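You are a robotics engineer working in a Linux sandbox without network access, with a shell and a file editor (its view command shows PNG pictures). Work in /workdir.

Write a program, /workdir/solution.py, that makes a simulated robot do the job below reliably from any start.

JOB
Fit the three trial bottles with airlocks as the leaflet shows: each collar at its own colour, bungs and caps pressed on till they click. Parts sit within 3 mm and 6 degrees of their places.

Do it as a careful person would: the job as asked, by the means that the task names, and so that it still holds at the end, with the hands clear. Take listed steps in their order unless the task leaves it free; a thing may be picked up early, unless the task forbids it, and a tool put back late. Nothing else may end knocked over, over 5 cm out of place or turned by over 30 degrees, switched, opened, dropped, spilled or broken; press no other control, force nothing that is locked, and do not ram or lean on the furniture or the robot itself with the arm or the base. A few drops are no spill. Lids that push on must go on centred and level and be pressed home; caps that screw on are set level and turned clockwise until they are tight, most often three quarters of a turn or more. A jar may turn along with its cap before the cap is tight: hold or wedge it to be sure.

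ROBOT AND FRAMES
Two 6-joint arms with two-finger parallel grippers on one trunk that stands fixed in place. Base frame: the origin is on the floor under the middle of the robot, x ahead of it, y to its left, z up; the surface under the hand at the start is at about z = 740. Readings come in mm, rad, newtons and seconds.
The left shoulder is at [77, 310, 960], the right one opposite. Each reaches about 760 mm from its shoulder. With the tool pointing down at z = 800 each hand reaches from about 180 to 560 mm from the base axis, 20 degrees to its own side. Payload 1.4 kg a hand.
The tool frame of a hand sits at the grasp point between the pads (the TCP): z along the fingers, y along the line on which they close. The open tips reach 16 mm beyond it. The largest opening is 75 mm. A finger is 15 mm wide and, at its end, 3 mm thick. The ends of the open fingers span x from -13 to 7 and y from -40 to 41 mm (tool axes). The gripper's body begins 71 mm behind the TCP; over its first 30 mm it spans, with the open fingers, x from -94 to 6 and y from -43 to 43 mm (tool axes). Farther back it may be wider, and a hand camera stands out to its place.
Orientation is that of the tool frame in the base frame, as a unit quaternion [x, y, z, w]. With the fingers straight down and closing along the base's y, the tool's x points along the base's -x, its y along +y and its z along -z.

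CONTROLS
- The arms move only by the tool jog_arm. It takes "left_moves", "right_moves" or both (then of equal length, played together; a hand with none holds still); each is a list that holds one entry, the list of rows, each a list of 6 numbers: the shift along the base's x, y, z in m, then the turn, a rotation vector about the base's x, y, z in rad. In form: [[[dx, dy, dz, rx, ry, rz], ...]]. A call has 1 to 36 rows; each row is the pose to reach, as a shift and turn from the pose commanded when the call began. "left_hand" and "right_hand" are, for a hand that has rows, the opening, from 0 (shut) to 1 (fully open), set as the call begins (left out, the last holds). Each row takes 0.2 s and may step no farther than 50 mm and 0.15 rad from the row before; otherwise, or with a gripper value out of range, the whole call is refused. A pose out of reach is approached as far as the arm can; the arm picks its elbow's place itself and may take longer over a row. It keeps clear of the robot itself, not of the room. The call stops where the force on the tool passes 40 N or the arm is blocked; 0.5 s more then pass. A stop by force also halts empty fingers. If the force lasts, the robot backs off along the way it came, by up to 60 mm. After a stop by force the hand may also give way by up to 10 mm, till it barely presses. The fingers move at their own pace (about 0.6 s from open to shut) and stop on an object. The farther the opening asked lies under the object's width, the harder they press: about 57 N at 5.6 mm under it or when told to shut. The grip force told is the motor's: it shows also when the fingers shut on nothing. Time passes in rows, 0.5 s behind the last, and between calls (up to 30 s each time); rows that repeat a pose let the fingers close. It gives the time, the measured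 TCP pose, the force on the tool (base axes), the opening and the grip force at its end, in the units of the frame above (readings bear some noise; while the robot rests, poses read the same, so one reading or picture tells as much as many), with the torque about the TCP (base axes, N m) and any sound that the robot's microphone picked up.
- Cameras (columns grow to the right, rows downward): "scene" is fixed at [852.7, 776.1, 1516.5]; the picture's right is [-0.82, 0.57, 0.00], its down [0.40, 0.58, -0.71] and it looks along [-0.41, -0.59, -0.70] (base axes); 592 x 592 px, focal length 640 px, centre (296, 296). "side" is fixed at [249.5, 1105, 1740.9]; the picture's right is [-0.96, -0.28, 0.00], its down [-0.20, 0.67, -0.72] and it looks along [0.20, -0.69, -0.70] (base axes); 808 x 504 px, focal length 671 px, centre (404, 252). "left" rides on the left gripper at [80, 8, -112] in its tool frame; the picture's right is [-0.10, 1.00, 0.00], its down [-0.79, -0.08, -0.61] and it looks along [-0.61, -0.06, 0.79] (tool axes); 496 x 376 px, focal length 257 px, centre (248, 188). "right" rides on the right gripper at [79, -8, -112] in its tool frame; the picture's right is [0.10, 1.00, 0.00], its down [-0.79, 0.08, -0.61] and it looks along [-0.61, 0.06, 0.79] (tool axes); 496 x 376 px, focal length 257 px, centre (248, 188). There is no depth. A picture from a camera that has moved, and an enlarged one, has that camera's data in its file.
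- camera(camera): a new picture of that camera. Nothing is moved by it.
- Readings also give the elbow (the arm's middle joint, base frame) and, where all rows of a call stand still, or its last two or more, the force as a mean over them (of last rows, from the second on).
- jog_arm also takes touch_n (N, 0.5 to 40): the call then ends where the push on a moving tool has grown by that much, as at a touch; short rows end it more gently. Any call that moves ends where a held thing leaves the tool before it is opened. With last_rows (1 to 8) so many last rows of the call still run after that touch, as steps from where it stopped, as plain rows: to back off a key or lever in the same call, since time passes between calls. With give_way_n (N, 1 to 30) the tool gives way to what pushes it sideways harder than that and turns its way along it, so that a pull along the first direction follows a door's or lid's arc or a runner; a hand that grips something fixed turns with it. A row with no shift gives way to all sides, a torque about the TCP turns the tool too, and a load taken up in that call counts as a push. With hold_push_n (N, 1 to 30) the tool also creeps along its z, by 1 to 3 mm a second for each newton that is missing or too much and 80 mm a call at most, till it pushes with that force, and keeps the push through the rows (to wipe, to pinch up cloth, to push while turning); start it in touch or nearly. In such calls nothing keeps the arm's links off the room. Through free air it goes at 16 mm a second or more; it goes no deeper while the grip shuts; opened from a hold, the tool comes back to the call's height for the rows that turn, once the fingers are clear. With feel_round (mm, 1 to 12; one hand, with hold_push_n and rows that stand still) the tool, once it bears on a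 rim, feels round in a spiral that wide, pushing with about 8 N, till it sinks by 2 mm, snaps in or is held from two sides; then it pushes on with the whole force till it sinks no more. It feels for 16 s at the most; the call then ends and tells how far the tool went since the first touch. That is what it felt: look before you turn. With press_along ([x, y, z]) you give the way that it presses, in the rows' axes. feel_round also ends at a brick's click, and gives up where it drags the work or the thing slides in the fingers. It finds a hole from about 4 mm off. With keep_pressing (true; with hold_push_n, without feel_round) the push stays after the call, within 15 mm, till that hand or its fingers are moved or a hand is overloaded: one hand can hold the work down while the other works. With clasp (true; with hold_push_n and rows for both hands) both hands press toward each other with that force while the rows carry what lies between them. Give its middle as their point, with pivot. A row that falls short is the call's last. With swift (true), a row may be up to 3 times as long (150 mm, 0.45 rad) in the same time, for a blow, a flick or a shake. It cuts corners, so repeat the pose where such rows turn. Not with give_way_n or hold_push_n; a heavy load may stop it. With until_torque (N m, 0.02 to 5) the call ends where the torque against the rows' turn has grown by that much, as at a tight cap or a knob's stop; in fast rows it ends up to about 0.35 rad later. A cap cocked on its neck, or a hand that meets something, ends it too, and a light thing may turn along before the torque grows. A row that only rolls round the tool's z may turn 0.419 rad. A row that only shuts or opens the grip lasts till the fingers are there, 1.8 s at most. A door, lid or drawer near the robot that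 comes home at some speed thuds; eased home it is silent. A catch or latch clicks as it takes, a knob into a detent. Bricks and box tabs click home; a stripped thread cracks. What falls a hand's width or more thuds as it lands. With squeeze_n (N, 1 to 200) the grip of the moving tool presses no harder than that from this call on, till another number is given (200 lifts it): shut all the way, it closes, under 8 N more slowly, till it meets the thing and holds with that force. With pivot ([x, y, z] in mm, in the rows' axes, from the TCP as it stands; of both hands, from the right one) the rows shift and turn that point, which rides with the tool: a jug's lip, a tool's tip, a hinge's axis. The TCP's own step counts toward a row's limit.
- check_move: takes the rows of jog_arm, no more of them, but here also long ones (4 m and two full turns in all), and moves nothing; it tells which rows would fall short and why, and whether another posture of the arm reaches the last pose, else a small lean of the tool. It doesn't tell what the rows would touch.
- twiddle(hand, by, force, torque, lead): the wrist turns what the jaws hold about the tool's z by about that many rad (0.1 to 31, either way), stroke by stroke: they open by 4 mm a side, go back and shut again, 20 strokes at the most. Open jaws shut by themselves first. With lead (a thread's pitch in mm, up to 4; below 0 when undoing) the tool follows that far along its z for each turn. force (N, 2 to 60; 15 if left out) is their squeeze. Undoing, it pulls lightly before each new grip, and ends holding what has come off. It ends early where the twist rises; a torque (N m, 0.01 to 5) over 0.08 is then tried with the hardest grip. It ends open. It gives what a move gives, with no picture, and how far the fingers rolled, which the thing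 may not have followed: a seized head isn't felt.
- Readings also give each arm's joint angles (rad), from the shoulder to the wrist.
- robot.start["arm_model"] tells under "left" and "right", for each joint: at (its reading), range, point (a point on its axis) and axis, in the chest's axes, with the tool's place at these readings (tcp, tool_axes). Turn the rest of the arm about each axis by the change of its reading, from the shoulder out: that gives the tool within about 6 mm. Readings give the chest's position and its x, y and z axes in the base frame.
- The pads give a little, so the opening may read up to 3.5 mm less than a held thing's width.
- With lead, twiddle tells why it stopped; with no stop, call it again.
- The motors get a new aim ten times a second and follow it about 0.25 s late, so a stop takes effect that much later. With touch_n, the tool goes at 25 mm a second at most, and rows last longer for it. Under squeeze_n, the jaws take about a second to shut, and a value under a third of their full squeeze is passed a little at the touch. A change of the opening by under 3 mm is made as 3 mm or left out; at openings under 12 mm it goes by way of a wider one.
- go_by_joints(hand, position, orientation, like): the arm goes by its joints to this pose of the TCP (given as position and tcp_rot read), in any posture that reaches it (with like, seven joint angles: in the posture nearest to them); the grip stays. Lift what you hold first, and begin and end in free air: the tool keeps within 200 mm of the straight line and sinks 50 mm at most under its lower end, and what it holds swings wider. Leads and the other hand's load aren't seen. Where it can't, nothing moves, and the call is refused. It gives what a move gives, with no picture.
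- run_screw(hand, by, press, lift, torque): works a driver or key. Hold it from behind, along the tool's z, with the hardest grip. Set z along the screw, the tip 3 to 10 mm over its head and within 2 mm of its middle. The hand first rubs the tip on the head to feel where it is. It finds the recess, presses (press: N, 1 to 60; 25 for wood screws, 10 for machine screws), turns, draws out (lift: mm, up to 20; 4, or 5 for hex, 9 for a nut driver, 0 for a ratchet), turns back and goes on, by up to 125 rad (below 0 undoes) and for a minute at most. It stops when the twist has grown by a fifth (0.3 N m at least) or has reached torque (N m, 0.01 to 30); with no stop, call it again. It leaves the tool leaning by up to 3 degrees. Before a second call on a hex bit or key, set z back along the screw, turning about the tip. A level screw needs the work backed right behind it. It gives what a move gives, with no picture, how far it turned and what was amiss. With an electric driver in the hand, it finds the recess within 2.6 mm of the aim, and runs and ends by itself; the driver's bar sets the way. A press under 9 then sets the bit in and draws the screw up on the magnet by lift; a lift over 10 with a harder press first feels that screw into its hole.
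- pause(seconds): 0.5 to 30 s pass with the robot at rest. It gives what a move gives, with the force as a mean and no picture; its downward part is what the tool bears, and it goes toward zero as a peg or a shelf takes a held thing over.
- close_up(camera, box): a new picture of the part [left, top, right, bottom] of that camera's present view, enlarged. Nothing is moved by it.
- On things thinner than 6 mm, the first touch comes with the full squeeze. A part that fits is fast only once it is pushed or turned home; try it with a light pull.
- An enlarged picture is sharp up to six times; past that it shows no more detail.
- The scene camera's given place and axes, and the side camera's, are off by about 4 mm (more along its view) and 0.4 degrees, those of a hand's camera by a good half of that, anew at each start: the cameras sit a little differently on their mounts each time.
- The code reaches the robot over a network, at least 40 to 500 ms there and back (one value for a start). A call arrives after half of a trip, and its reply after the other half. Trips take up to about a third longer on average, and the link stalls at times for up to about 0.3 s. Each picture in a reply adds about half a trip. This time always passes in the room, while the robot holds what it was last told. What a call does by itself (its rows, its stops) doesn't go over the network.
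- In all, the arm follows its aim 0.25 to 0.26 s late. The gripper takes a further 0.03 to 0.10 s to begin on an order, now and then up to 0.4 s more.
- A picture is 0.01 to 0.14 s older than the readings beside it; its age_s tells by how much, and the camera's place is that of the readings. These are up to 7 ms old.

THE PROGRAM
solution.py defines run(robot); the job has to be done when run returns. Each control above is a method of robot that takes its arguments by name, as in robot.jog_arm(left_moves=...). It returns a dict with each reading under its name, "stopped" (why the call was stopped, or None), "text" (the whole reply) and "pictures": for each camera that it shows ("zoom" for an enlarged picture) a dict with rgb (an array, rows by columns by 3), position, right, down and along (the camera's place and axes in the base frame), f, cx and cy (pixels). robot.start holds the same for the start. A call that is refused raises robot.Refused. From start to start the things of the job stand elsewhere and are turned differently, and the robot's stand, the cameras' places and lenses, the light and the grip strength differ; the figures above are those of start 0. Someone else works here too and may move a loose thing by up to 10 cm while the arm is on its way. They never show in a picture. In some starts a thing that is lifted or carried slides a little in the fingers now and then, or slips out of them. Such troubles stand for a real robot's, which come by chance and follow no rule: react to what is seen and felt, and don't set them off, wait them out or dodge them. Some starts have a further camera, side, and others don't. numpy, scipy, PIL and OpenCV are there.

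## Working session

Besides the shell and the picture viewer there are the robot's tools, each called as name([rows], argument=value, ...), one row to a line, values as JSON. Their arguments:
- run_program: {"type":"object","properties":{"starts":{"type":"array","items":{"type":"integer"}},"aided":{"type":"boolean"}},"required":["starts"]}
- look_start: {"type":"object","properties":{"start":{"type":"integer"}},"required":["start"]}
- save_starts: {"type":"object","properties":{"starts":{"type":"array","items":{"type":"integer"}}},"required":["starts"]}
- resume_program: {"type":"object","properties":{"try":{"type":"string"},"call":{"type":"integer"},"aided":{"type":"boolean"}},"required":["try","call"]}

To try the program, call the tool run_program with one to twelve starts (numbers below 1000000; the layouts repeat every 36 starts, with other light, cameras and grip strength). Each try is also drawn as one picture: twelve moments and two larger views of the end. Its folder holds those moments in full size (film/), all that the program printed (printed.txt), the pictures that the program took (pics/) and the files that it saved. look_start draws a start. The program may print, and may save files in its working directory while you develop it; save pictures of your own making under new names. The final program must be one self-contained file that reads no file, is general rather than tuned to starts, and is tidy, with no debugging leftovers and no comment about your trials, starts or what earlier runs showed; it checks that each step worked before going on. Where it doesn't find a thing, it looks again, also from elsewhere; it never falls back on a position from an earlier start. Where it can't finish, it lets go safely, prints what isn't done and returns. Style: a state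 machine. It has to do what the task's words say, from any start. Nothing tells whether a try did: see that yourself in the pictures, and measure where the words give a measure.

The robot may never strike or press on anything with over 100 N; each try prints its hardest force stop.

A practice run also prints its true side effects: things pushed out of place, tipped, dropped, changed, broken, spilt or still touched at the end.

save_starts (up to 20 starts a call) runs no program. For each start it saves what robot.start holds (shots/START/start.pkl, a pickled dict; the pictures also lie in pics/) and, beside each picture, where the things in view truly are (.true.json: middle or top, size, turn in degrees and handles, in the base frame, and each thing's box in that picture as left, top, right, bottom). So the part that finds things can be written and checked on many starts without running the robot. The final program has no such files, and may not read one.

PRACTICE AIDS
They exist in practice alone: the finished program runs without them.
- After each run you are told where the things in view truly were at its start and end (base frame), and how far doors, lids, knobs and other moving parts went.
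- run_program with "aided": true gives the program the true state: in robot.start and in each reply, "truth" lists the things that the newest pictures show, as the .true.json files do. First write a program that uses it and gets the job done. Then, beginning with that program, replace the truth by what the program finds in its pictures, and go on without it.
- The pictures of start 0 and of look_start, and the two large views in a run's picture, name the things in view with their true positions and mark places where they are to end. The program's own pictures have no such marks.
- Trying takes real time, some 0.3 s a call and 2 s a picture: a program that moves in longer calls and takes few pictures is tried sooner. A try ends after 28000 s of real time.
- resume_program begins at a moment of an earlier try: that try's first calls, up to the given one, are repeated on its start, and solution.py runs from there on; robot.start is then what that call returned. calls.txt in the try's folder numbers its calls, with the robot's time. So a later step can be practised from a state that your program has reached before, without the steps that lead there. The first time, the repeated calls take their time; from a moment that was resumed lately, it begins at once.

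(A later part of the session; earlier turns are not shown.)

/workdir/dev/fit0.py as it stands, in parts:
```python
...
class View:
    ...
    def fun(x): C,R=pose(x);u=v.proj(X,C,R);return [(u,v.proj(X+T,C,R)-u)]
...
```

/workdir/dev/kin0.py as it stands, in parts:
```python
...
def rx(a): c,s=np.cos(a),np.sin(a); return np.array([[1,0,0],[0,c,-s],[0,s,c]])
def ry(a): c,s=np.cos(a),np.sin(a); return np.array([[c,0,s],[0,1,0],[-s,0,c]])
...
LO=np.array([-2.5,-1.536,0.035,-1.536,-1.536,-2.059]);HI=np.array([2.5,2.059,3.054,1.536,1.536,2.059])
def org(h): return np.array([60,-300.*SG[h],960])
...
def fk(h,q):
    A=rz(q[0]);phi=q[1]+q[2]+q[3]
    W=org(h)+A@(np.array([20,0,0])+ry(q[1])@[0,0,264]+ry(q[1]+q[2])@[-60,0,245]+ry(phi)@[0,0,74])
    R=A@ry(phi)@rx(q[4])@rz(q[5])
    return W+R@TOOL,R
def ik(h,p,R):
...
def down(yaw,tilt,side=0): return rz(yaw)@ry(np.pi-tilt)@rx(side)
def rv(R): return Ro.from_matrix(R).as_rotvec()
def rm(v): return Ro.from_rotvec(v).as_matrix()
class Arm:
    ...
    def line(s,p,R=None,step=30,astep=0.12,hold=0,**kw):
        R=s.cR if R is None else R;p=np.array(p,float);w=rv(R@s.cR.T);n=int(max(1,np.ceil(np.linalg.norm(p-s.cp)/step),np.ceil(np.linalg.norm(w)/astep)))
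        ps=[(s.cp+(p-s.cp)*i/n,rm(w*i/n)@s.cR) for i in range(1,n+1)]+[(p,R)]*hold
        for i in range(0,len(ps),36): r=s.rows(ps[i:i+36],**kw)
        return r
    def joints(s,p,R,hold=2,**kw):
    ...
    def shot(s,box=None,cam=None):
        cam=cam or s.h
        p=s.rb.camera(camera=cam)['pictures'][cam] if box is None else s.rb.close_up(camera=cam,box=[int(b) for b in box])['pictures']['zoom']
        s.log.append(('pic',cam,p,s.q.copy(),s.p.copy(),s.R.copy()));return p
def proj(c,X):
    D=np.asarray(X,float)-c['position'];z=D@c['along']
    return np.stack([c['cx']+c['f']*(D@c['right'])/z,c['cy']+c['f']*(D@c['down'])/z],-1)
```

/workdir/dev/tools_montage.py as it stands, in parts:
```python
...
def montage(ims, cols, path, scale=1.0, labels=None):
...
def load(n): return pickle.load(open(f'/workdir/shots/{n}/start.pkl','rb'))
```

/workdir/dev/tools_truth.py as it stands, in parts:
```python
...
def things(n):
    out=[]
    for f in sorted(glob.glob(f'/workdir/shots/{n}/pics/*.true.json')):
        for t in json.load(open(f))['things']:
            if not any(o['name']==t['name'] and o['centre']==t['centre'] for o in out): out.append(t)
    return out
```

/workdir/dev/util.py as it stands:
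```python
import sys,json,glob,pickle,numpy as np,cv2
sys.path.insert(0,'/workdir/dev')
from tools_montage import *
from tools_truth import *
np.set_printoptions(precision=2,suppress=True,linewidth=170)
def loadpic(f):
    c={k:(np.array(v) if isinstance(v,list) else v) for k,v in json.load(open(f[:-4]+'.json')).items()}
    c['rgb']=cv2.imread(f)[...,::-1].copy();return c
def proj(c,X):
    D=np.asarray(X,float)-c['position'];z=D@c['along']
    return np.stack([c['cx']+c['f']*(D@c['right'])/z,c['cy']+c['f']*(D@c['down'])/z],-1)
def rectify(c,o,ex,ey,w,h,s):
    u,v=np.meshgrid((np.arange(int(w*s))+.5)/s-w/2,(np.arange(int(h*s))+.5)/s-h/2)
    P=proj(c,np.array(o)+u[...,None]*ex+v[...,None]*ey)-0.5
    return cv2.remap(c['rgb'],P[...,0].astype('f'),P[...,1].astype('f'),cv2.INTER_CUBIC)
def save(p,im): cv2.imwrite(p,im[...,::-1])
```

```bash
cd /workdir/dev; cat > cal2.py <<'EOF'
from fit0 import *
from scipy.optimize import least_squares
out=pickle.load(open('/workdir/tmp/cal2.pkl','rb'))
def grav(q):
    phi=q[1]+q[2]+q[3]
    u2=264*np.sin(q[1]);u3=(ry(q[1]+q[2])@[-60,0,245])[0];R=ry(phi)@rx(q[4]);u4=74*np.sin(phi)+R[0,2]*70
    t4=u4/150;t3=(u3*1.6+u4)/450;t2=(u2*2.8+u3*1.6+u4)/900;t5=np.cos(phi)*np.sin(q[4])
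    return np.array([0,t2,t3,t4,t5,0])
def run(name,terms,show=False):
  print('--',name)
  for (n,h),E in out.items():
    D=[d for d in E if d[8]>.58]
    def f(x):
        r=[];k=9
        for _,q,p,R,C0,R0,C,Rc,_,S,RS,mv,H in D:
            Q=Rc@R0.T;pt=C+Q@(p-C0);dq=x[:6].copy();k=9;Rt=np.eye(3);pt2=np.zeros(3);Rb=np.eye(3)
            qc=ik(h,mv[2],mv[3]);err=qc-q
            if 'g' in terms: dq[1:5]+=x[k:k+4]*grav(q)[1:5];k+=4
            if 'b' in terms: dq+=x[k:k+6]*np.sign(err);k+=6
            if 's' in terms: dq+=x[k:k+6]*(q-[0,.5,1.4,.8,0,0]);k+=6
            if 'R' in terms: Rb=rm([x[k],x[k+1],0]);k+=2
            if 'T' in terms: Rt=rm([x[k],x[k+1],0]);k+=2
            if 't' in terms: pt2=x[k:k+3]*100;k+=3
            p0,R0_=fk(h,q);p1,R1=fk(h,q+dq);p1=p1+R1@pt2;R1=R1@Rt;p1=org(h)+Rb@(p1-org(h));R1=Rb@R1
            pm=p+p1-p0+x[6:9];Rm=R1@R0_.T@R
            r+=[*(pm-pt),*(rv(Rm@(Q@R).T)*200)]
        return np.r_[r,x[:6]*5,x[6:9]*.05,x[9:]*10]
    N=9+4*('g' in terms)+6*('b' in terms)+6*('s' in terms)+2*('R' in terms)+2*('T' in terms)+3*('t' in terms)
    s=least_squares(f,np.zeros(N),loss='soft_l1');r=s.fun[:-N].reshape(-1,6)*[1,1,1,.286,.286,.286]
    print(n,h,len(D),'rms',r.std(0),'off',np.degrees(s.x[:6]),s.x[6:9],np.degrees(s.x[9:]))
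for t in ('','g','b','s','R','T','t','gb','gbt','gbRt'): run(t,t)
EOF
python3 cal2.py
```

```text
-- 
6 left 23 rms [1.6  1.13 1.59 0.2  0.16 0.17] off [ 0.19  0.55 -0.2   3.72  0.51  3.68] [12.39 -0.99 -1.38] []
6 right 24 rms [0.82 0.84 1.05 0.19 0.12 0.18] off [-0.85  0.1   0.13 -0.84 -0.63  3.33] [-7.97  4.09  2.68] []
0 left 23 rms [0.48 1.5  1.95 0.2  0.25 0.2 ] off [-0.06 -0.26  0.66  1.42  1.04 -1.8 ] [ 9.43  5.19 -1.07] []
0 right 19 rms [1.   1.32 1.01 0.21 0.19 0.26] off [-0.55  0.08 -0.81  5.53  0.56  1.83] [10.96 -1.59 -9.07] []
-- g
6 left 23 rms [1.59 1.11 1.54 0.2  0.15 0.17] off [ 0.17  0.72 -2.08  3.86  0.5   3.66] [11.75 -0.7  -2.17] [-0.04  1.52  0.43 -0.07]
6 right 24 rms [0.87 0.83 0.99 0.17 0.11 0.14] off [-0.86 -0.35 -1.99 -0.57 -0.67  3.32] [-7.29  4.85  1.41] [ 0.18  2.12 -0.19  0.66]
0 left 23 rms [0.48 1.4  1.91 0.15 0.24 0.23] off [-0.05 -0.08  0.93  1.46  1.02 -1.78] [ 8.62  5.32 -1.44] [-0.04 -0.57  0.32 -0.48]
0 right 19 rms [0.93 1.22 0.88 0.25 0.18 0.23] off [-0.58  0.35  3.36  5.13  0.49  1.81] [10.7  -1.51 -9.33] [-0.22 -4.05  0.98  0.61]
-- b
6 left 23 rms [1.63 1.13 1.57 0.2  0.14 0.15] off [ 0.17  0.57 -0.25  3.75  0.5   3.66] [12.28 -0.84 -1.56] [-0.01  0.    0.05  0.01  0.   -0.09]
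6 right 24 rms [0.77 0.83 1.03 0.15 0.09 0.14] off [-0.79  0.11  0.07 -0.82 -0.59  3.35] [-7.81  3.79  2.54] [-0.04 -0.02 -0.   -0.03 -0.13 -0.12]
0 left 23 rms [0.43 1.49 1.94 0.18 0.2  0.16] off [-0.08 -0.25  0.48  1.56  1.04 -1.79] [ 9.24  5.43 -1.74] [ 0.02  0.03 -0.03 -0.05  0.07 -0.19]
0 right 19 rms [1.   1.3  0.85 0.23 0.19 0.24] off [-0.54  0.09 -0.81  5.52  0.57  1.82] [11.01 -1.65 -8.95] [ 0.   -0.03 -0.06 -0.05 -0.09 -0.04]
-- s
6 left 23 rms [1.66 1.1  1.49 0.19 0.15 0.14] off [ 0.27  0.61 -0.73  4.13  0.5   3.7 ] [12.23 -1.04 -3.06] [ 0.22  0.46  0.62  0.28  0.14 -0.04]
6 right 24 rms [0.88 0.77 0.91 0.18 0.09 0.11] off [-0.71  0.21 -0.32 -0.49 -0.65  3.3 ] [-8.39  3.61  1.74] [-0.18  0.43  0.54  0.23 -0.59 -0.21]
0 left 23 rms [0.46 1.35 1.86 0.15 0.19 0.22] off [-0.08 -0.24 -0.03  2.1   1.02 -1.8 ] [ 8.84  5.52 -3.97] [-0.    0.11 -0.05 -0.46  0.41 -0.23]
0 right 19 rms [1.02 1.14 0.97 0.2  0.19 0.2 ] off [-1.08 -0.62 -0.37  5.74  0.55  1.79] [ 12.88   0.09 -11.82] [ 0.74  0.08 -0.08 -0.3  -0.08 -0.15]
-- R
6 left 23 rms [1.6  1.08 0.71 0.2  0.16 0.18] off [-0.02  0.75 -0.25  3.8   1.1   3.28] [13.37  1.64 -2.06] [ 0.64 -0.46]
6 right 24 rms [0.82 0.9  0.8  0.16 0.1  0.18] off [-0.7  -0.55  0.08 -0.82 -1.02  3.79] [-6.37  2.14  2.67] [-0.88  0.11]
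0 left 23 rms [0.52 1.52 1.36 0.15 0.24 0.18] off [-0.18  0.3   0.57  1.5   1.6  -2.12] [ 9.89  7.28 -1.12] [ 0.54 -0.74]
0 right 19 rms [1.02 1.26 0.78 0.21 0.19 0.27] off [-0.78 -0.02 -0.7   5.56  0.97  1.32] [ 9.25  0.99 -9.27] [0.47 0.43]
-- T
6 left 23 rms [1.59 1.14 1.54 0.19 0.15 0.15] off [ 0.06  0.6  -0.27  3.81  0.58  3.58] [12.79  0.02 -1.34] [-0.16 -0.12]
6 right 24 rms [0.83 0.83 1.04 0.16 0.12 0.18] off [-0.73  0.03  0.11 -0.9  -0.7   3.44] [-7.36  2.86  1.89] [0.14 0.19]
0 left 23 rms [0.53 1.48 1.97 0.2  0.19 0.19] off [ 0.05 -0.15  0.64  1.48  0.98 -1.68] [ 9.35  4.18 -0.39] [ 0.14 -0.2 ]
0 right 19 rms [0.98 1.33 1.08 0.18 0.16 0.25] off [-0.41  0.07 -0.84  5.48  0.26  1.97] [12.17 -3.46 -9.44] [0.35 0.18]
-- t
6 left 23 rms [0.68 0.93 1.25 0.2  0.16 0.17] off [ 0.06  0.39 -0.18  3.87  0.5   3.62] [14.1   1.63 -2.56] [ 0.04 -1.57 -0.1 ]
6 right 24 rms [0.59 0.65 1.09 0.18 0.13 0.19] off [-0.64  0.14  0.1  -0.85 -0.52  3.48] [-5.95  1.84  0.55] [-0.83  0.84 -1.06]
0 left 23 rms [0.5  0.8  1.73 0.21 0.24 0.2 ] off [-0.11 -0.19  0.35  1.64  1.05 -1.84] [ 7.39  6.29 -1.87] [-1.19 -0.02  0.46]
0 right 19 rms [0.9  1.11 0.93 0.21 0.19 0.26] off [-0.68 -0.18 -0.43  5.44  0.5   1.72] [ 13.55   2.44 -11.06] [ 1.23  0.44 -2.01]
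-- gb
6 left 23 rms [1.61 1.1  1.5  0.19 0.15 0.16] off [ 0.14  0.88 -2.66  3.74  0.48  3.64] [11.59 -0.53 -1.53] [-0.15  2.18  0.4  -0.09 -0.01  0.02  0.05  0.08 -0.01 -0.1 ]
6 right 24 rms [0.8  0.8  0.98 0.14 0.08 0.11] off [-0.81 -0.48 -2.03 -0.59 -0.64  3.34] [-7.21  4.52  1.38] [ 0.34  2.12 -0.18  0.54 -0.04 -0.03 -0.   -0.02 -0.06 -0.12]
0 left 23 rms [0.43 1.39 1.86 0.14 0.2  0.18] off [-0.06 -0.19 -0.38  1.63  0.98 -1.78] [ 8.67  5.55 -1.85] [ 0.07  0.7  -0.03 -0.73  0.03  0.03 -0.03 -0.05 -0.11 -0.2 ]
0 right 19 rms [0.95 1.21 0.76 0.26 0.18 0.23] off [-0.56  0.27  2.51  5.03  0.51  1.81] [10.91 -1.54 -9.57] [-0.18 -3.26  1.22  0.56  0.01 -0.02 -0.06 -0.02 -0.02 -0.03]
-- gbt
6 left 23 rms [0.59 0.9  1.17 0.2  0.14 0.16] off [ 0.02  0.76 -2.88  3.91  0.47  3.57] [12.75  2.28 -2.04] [-0.1   2.31  0.44 -0.09 -0.01  0.02  0.05  0.05  0.02 -0.08  0.01 -1.58  0.34]
6 right 24 rms [0.56 0.66 0.99 0.14 0.08 0.11] off [-0.59 -0.32 -2.55 -0.83 -0.52  3.52] [-6.32  0.91  1.23] [ 0.39  2.4   0.29  0.55 -0.04 -0.04  0.02 -0.02 -0.06 -0.11 -0.83  0.89  0.02]
0 left 23 rms [0.42 0.81 1.6  0.13 0.21 0.17] off [-0.09 -0.03 -2.46  1.89  0.98 -1.8 ] [ 6.36  6.45 -2.48] [ 0.06  2.37  0.12 -0.56  0.02  0.03 -0.04 -0.04 -0.12 -0.18 -1.13 -0.03  0.62]
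0 right 19 rms [0.88 1.09 0.72 0.23 0.2  0.22] off [-0.7  -0.62  3.35  5.19  0.45  1.68] [ 14.     3.26 -11.78] [ 0.19 -3.43  0.73  0.35 -0.   -0.03 -0.06  0.   -0.01 -0.06  1.38  0.26 -1.78]
-- gbRt
6 left 23 rms [0.52 0.79 0.55 0.21 0.15 0.16] off [-0.11  0.88 -1.31  3.86  1.02  3.28] [13.66  4.09 -2.53] [-0.08  0.79  0.44  0.06 -0.01 -0.02 -0.02 -0.    0.03 -0.07  0.57 -0.42 -0.03 -1.46  0.14]
6 right 24 rms [0.56 0.67 0.68 0.14 0.08 0.11] off [-0.43 -0.13 -0.92 -0.91 -0.93  3.99] [-4.65 -0.96  0.98] [ 0.46  0.87  0.45  0.74 -0.04 -0.07 -0.01 -0.03 -0.05 -0.1  -0.27 -0.64 -0.75  0.84  0.13]
0 left 23 rms [0.35 0.72 0.87 0.13 0.22 0.15] off [-0.22  0.26 -1.67  1.98  1.61 -2.16] [ 7.35  8.67 -3.38] [ 0.19  1.58  0.37 -0.16  0.02 -0.01 -0.01 -0.04 -0.12 -0.14  0.59 -0.78 -1.35  0.01  0.72]
0 right 19 rms [0.89 1.   0.45 0.2  0.17 0.23] off [-0.83  0.9   1.24  4.84  0.94  1.21] [ 12.52   4.11 -11.16] [ 0.36 -1.31  1.49  1.57  0.01 -0.04 -0.01  0.03 -0.02 -0.02  1.83 -0.89  1.14  0.69 -0.53]
```

```bash
cd /workdir; python3 -c "
from dev.util import *
ims=[];lb=[]
for n in (0,2,3,7,8,9,12,24,30,31,33,35):
    s=load(n);c=s['pictures']['side']
    im=rectify(c,[520,280,742],np.array([0,-1,0]),np.array([-1,0,0]),1400,800,0.42)
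    for y in range(-400,1000,200):
        for x in range(200,1000,200): cv2.circle(im,(int((980-y)*.42),int((920-x)*.42)),2,(255,0,255),-1)
    ims.append(im);lb.append(n)
montage(ims,3,'tmp/a.png',1,lb)
for n in range(36):
    print(n,[(t['name'][:3],t['tilt']) for t in things(n) if 'collar' in t['name'] and t['tilt']],end='; ')
"
```

```text
0 []; 1 []; 2 []; 3 []; 4 []; 5 []; 6 []; 7 []; 8 []; 9 []; 10 []; 11 []; 12 []; 13 []; 14 []; 15 []; 16 []; 17 []; 18 []; 19 []; 20 [('yel', 27)]; 21 []; 22 [('gre', 22)]; 23 []; 24 []; 25 []; 26 [('gre', 30)]; 27 [('yel', 24)]; 28 []; 29 []; 30 []; 31 []; 32 []; 33 []; 34 []; 35 []; 
```

View /workdir/tmp/a.png

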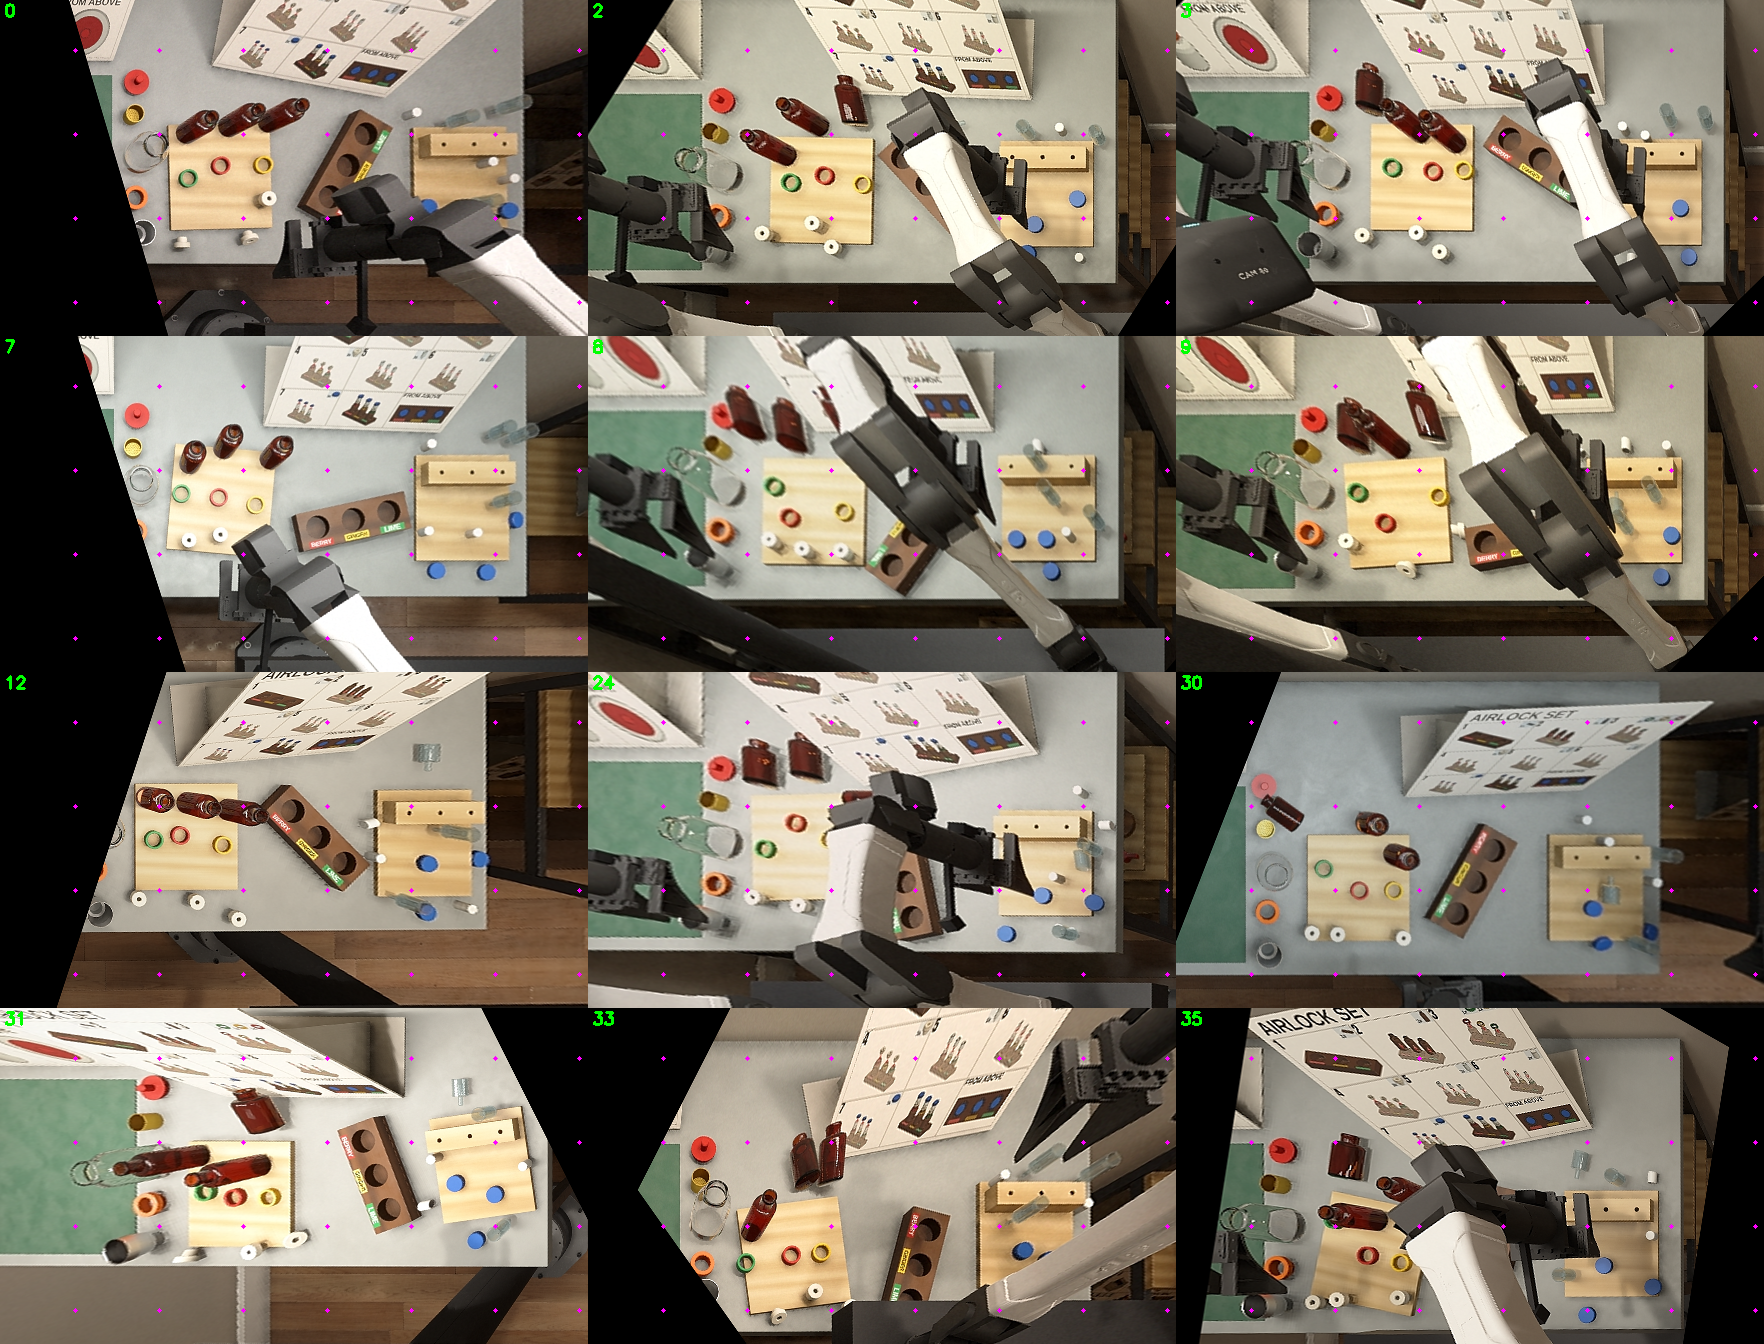

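```bash
cd /workdir; python3 -c "
from dev.util import *
L={n:pickle.load(open(f'runs/006_start{n}/log.pkl','rb')) for n in (0,6)}
ims=[]
for n,i,(x,y),s in ((0,158,(245,240),100),(0,162,(285,165),100),(6,175,(245,165),90),(6,179,(235,190),130),(0,167,(215,270),120),(6,171,(255,170),110),(0,142,(250,200),170),(6,187,(210,180),110),(0,154,(315,180),115)):
    im=cv2.getRectSubPix(L[n][i][2]['rgb'],(2*s,2*s),(x,y));im=cv2.resize(im,(540,540),interpolation=cv2.INTER_CUBIC)
    if i in(179,167,171): im=np.clip((im-im.mean())*2.2+128,0,255).astype('uint8')
    ims.append(im[::-1,::-1])
montage(ims,3,'tmp/a.png')
"
```

```text
(no output)
```

View /workdir/tmp/a.png

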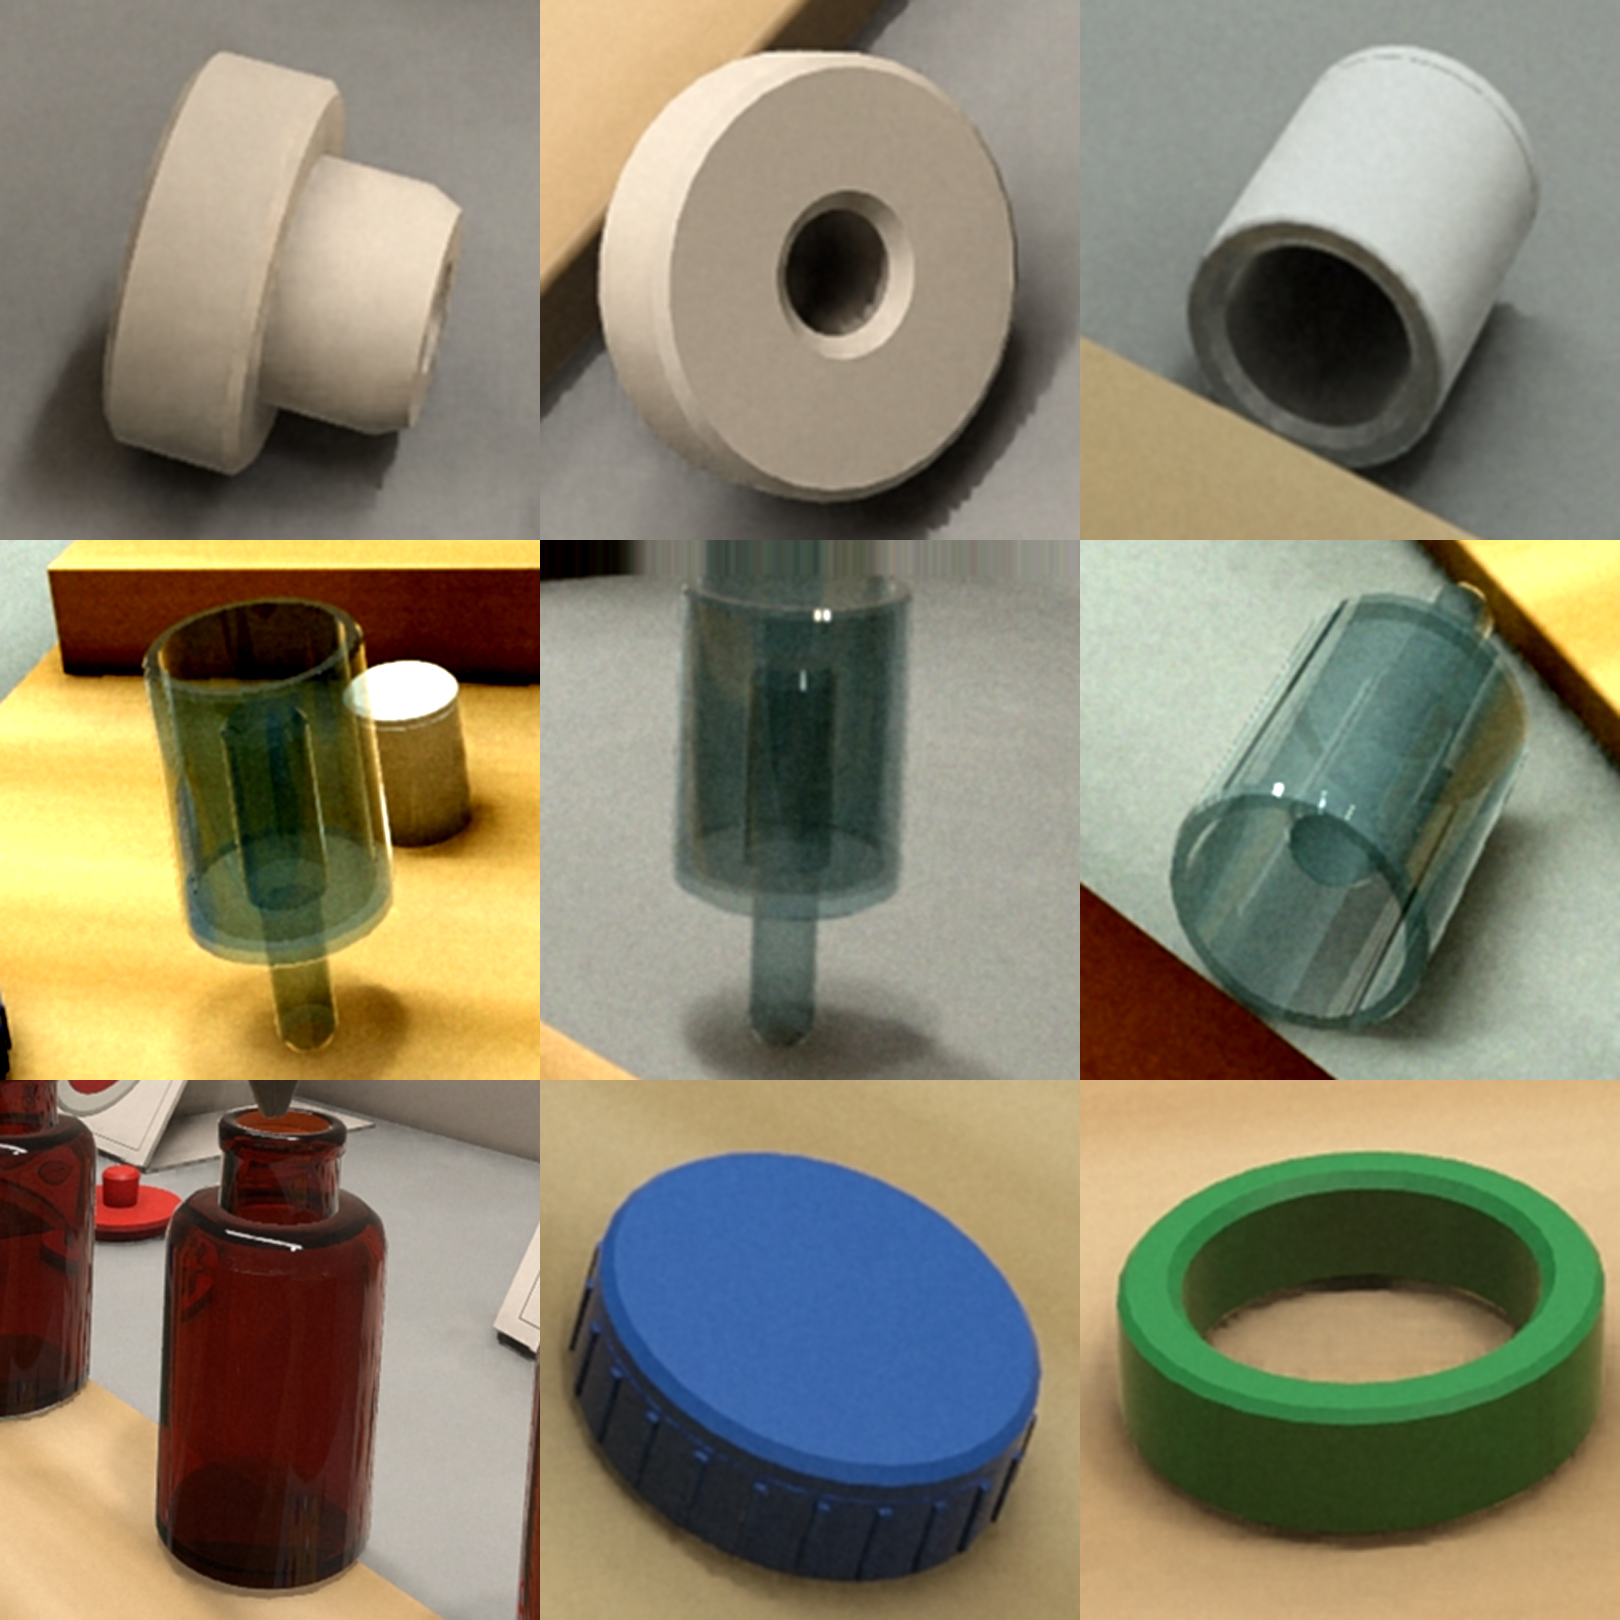

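```bash
cd /workdir; cat > solution.py <<'EOF'
import sys; sys.path.insert(0,'/workdir/dev')
from kin0 import *
def run(robot):
    log=[];rng=np.random.default_rng(1)
    A=Arm(robot,'left',log);B=Arm(robot,'right',log)
    sc=robot.start['pictures']['scene']
    for ax in ([0,1,0],[0,-1,0],[-1,0,0],[1,0,0],[0,0,-1]):
        ax=np.array(ax,float);best=None
        for _ in range(6000):
            p=np.array([rng.uniform(330,520),rng.uniform(100,450),rng.uniform(950,1100)])
            d=sc['position']-p;d/=np.linalg.norm(d)
            R=rm(d*rng.uniform(0,6.28))@Ro.align_vectors([d],[ax if ax[2]==0 else -ax])[0].as_matrix()
            q=ik('left',p,R)
            if q is None: continue
            u=proj(sc,p-R[:,2]*90);m=min((q-LO).min(),(HI-q).min(),.3)*300-np.linalg.norm(u-296)*.3
            if best is None or m>best[0]: best=(m,p,R,u)
        if best is None: print('no',ax);continue
        _,p,R,u=best
        for op in (1.0,0.0):
            A.joints(p,R,hold=5,hand=op)
            b=np.clip([u[0]-150,u[1]-150,u[0]+150,u[1]+150],0,592)
            z=A.shot(b,'scene');log.append(('hand',ax,op,z,A.q,A.p,A.R))
    for Z in (A,B):
        if Z is A: Z.joints(np.array([430,250,900.]),down(0,1.1))
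        else: Z.joints(np.array([500,0,1000.]),down(0.5,1.2))
        for op in (0,.25,.5,.75,1.):
            Z.line(Z.cp,hold=5,hand=op);log.append(('own',Z.h,Z.r[Z.h+'_gripper_width'],Z.shot(),Z.shot([124,100,372,288]),Z.p,Z.R))
    pickle.dump(log,open('log.pkl','wb'))
EOF
```

```text
(no output)
```

run_program(starts=[0])

```text
start 0: the program ran to its end; ended at 66 s after 48 calls; force stops 0; side effects: none; picture: runs/007_start0/film.png
truly, at the start (base frame, mm): trial bottle stand middle [524.0, 170.0, 755.0], turned -30.0 degrees; amber bottle middle [606.0, 539.0, 800.0], turned -34.0 degrees; red collar middle [528.0, 461.0, 755.0], turned -32.0 degrees; airlock body middle [661.0, -193.0, 771.0], turned 138.0 degrees; airlock bell middle [534.0, -158.0, 763.0], turned 35.0 degrees; amber bottle middle [622.0, 439.0, 800.0], turned -164.0 degrees; yellow collar middle [530.0, 361.0, 755.0], turned -175.0 degrees; airlock body middle [629.0, -77.0, 771.0], turned 98.0 degrees; airlock bell middle [496.0, -207.0, 763.0], turned -63.0 degrees; amber bottle middle [632.0, 346.0, 800.0], turned -5.0 degrees; green collar middle [498.0, 537.0, 755.0], turned -88.0 degrees; airlock body middle [437.0, -117.0, 781.0], turned -131.0 degrees; airlock bell middle [652.0, 8.0, 753.0], turned 117.0 degrees; bung middle [347.0, 552.0, 756.0], turned 90.0 degrees; airlock cap middle [432.0, -26.0, 755.0], turned -120.0 degrees; bung middle [361.0, 394.0, 754.0], turned -95.0 degrees
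truly, at the end (base frame, mm): trial bottle stand middle [524.0, 170.0, 755.0], turned -30.0 degrees; amber bottle middle [606.0, 539.0, 800.0], turned -34.0 degrees; red collar middle [528.0, 461.0, 755.0], turned -32.0 degrees; airlock body middle [661.0, -193.0, 771.0], turned 138.0 degrees; airlock bell middle [534.0, -158.0, 763.0], turned 35.0 degrees; amber bottle middle [622.0, 439.0, 800.0], turned -164.0 degrees; yellow collar middle [530.0, 361.0, 755.0], turned -175.0 degrees; airlock body middle [629.0, -77.0, 771.0], turned 98.0 degrees; airlock bell middle [496.0, -207.0, 763.0], turned -63.0 degrees; amber bottle middle [632.0, 346.0, 800.0], turned -5.0 degrees; green collar middle [498.0, 537.0, 755.0], turned -88.0 degrees; airlock body middle [437.0, -117.0, 781.0], turned -131.0 degrees; airlock bell middle [652.0, 8.0, 753.0], turned 117.0 degrees; bung middle [347.0, 552.0, 756.0], turned 90.0 degrees; airlock cap middle [432.0, -26.0, 755.0], turned -120.0 degrees; bung middle [361.0, 394.0, 754.0], turned -95.0 degrees
no [ 0.  0. -1.]
```

```bash
cd /workdir/dev; cat > hand1.py <<'EOF'
from fit0 import *
log=pickle.load(open('/workdir/runs/007_start0/log.pkl','rb'))
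x=np.r_[np.radians([-0.06,-0.26,0.66,1.42,1.04,-1.8]),9.43,5.19,-1.07]
ims=[];lb=[]
for l in log:
    if l[0]!='hand': continue
    _,ax,op,z,q,p,R=l;p0,R0=fk('left',q);p1,R1=fk('left',q+x[:6]);p=p+p1-p0+x[6:];R=R1@R0.T@R
    ex,ey=(np.array([1,0,0]),np.array([0,0,1])) if ax[1] else (np.array([0,1,0]),np.array([0,0,1])) if ax[0] else (np.array([0,1,0]),np.array([1,0,0]))
    o=np.array([-30,0,-90]) if ax[1] else np.array([-30,0,-90]) if ax[0] else np.array([-20,0,-40])
    s=2.0;im=rectify(z,p+R@o,R@ex,R@ey,280,260,s);im=(255*(im/255)**.5).astype('uint8')
    for a in range(-200,201,20):
        u=int((a-o@ex+140)*s);v=int((a-o@ey+130)*s);c=(255,0,0) if a==0 else (0,255,255)
        if 0<=u<560: im[::4,u]=c;cv2.putText(im,str(a),(u-12,512),0,.33,(255,255,0))
        if 0<=v<520: im[v,::4]=c;cv2.putText(im,str(a),(0,v),0,.33,(255,255,0))
    ims.append(im);lb.append(f'{ax} {op}')
print(lb)
montage(ims,3,'/workdir/tmp/a.png',1,lb)
EOF
python3 hand1.py
```

```text
['[0. 1. 0.] 1.0', '[0. 1. 0.] 0.0', '[ 0. -1.  0.] 1.0', '[ 0. -1.  0.] 0.0', '[-1.  0.  0.] 1.0', '[-1.  0.  0.] 0.0', '[1. 0. 0.] 1.0', '[1. 0. 0.] 0.0']
```

View /workdir/tmp/a.png

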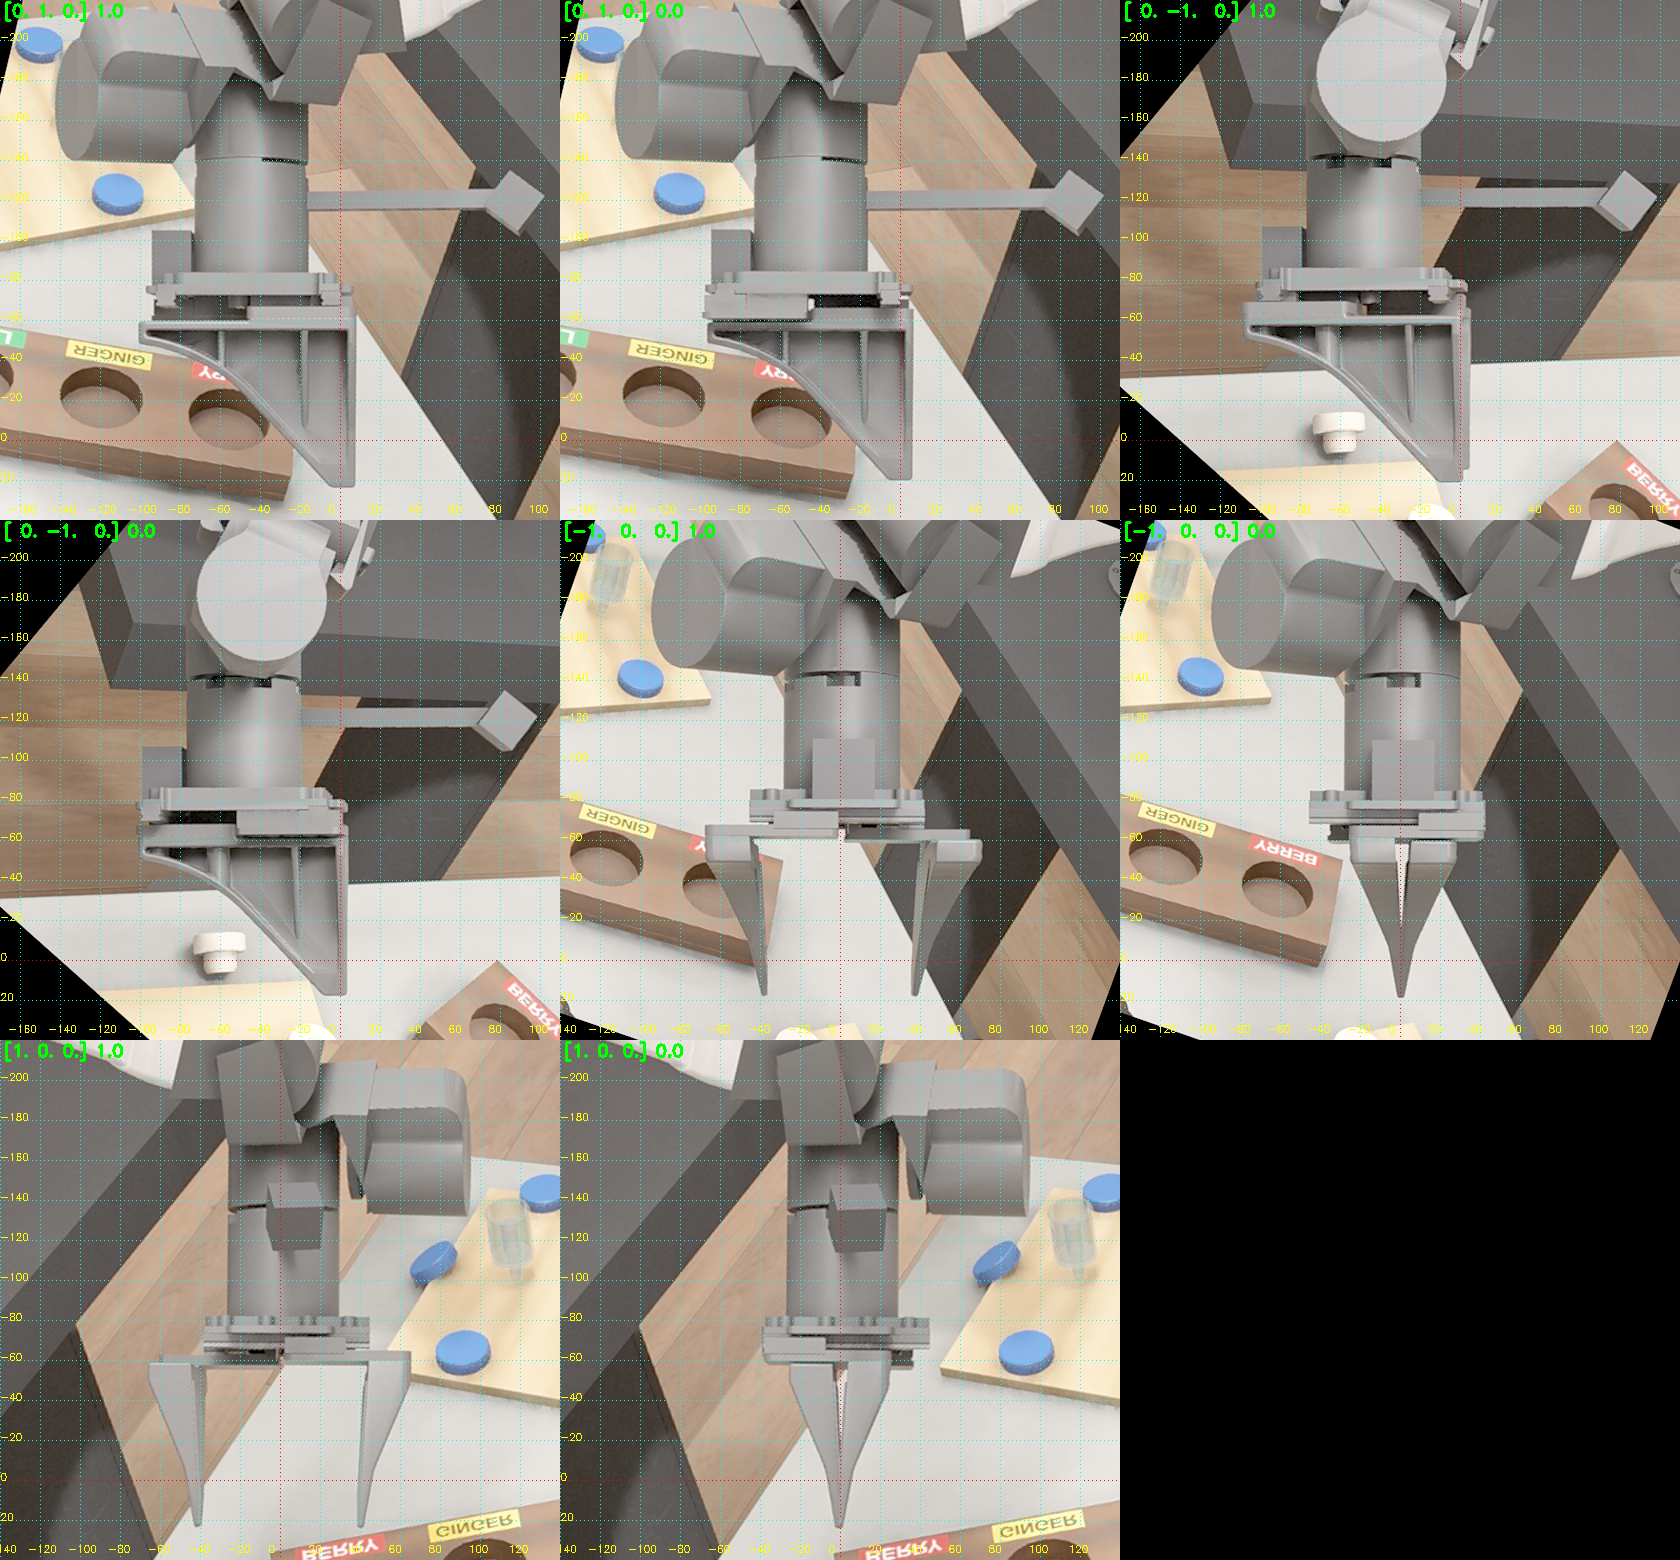

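```bash
cd /workdir/dev; cat > hand2.py <<'EOF'
from fit0 import *
log=pickle.load(open('/workdir/runs/007_start0/log.pkl','rb'))
own=[l for l in log if l[0]=='own'];ims=[]
for i in (0,2,4,5,7,9):
    l=own[i];print(l[1],l[2]);im=l[4]['rgb'];ims.append((255*(im/255)**.55).astype('uint8'))
for i in (0,2,4): ims.append((255*(own[i][3]['rgb']/255)**.55).astype('uint8'))
montage(ims,3,'/workdir/tmp/a.png',1.2)
EOF
python3 hand2.py
```

```text
left 0.0
left 37.0
left 75.0
right 0.0
right 37.0
right 75.0
```

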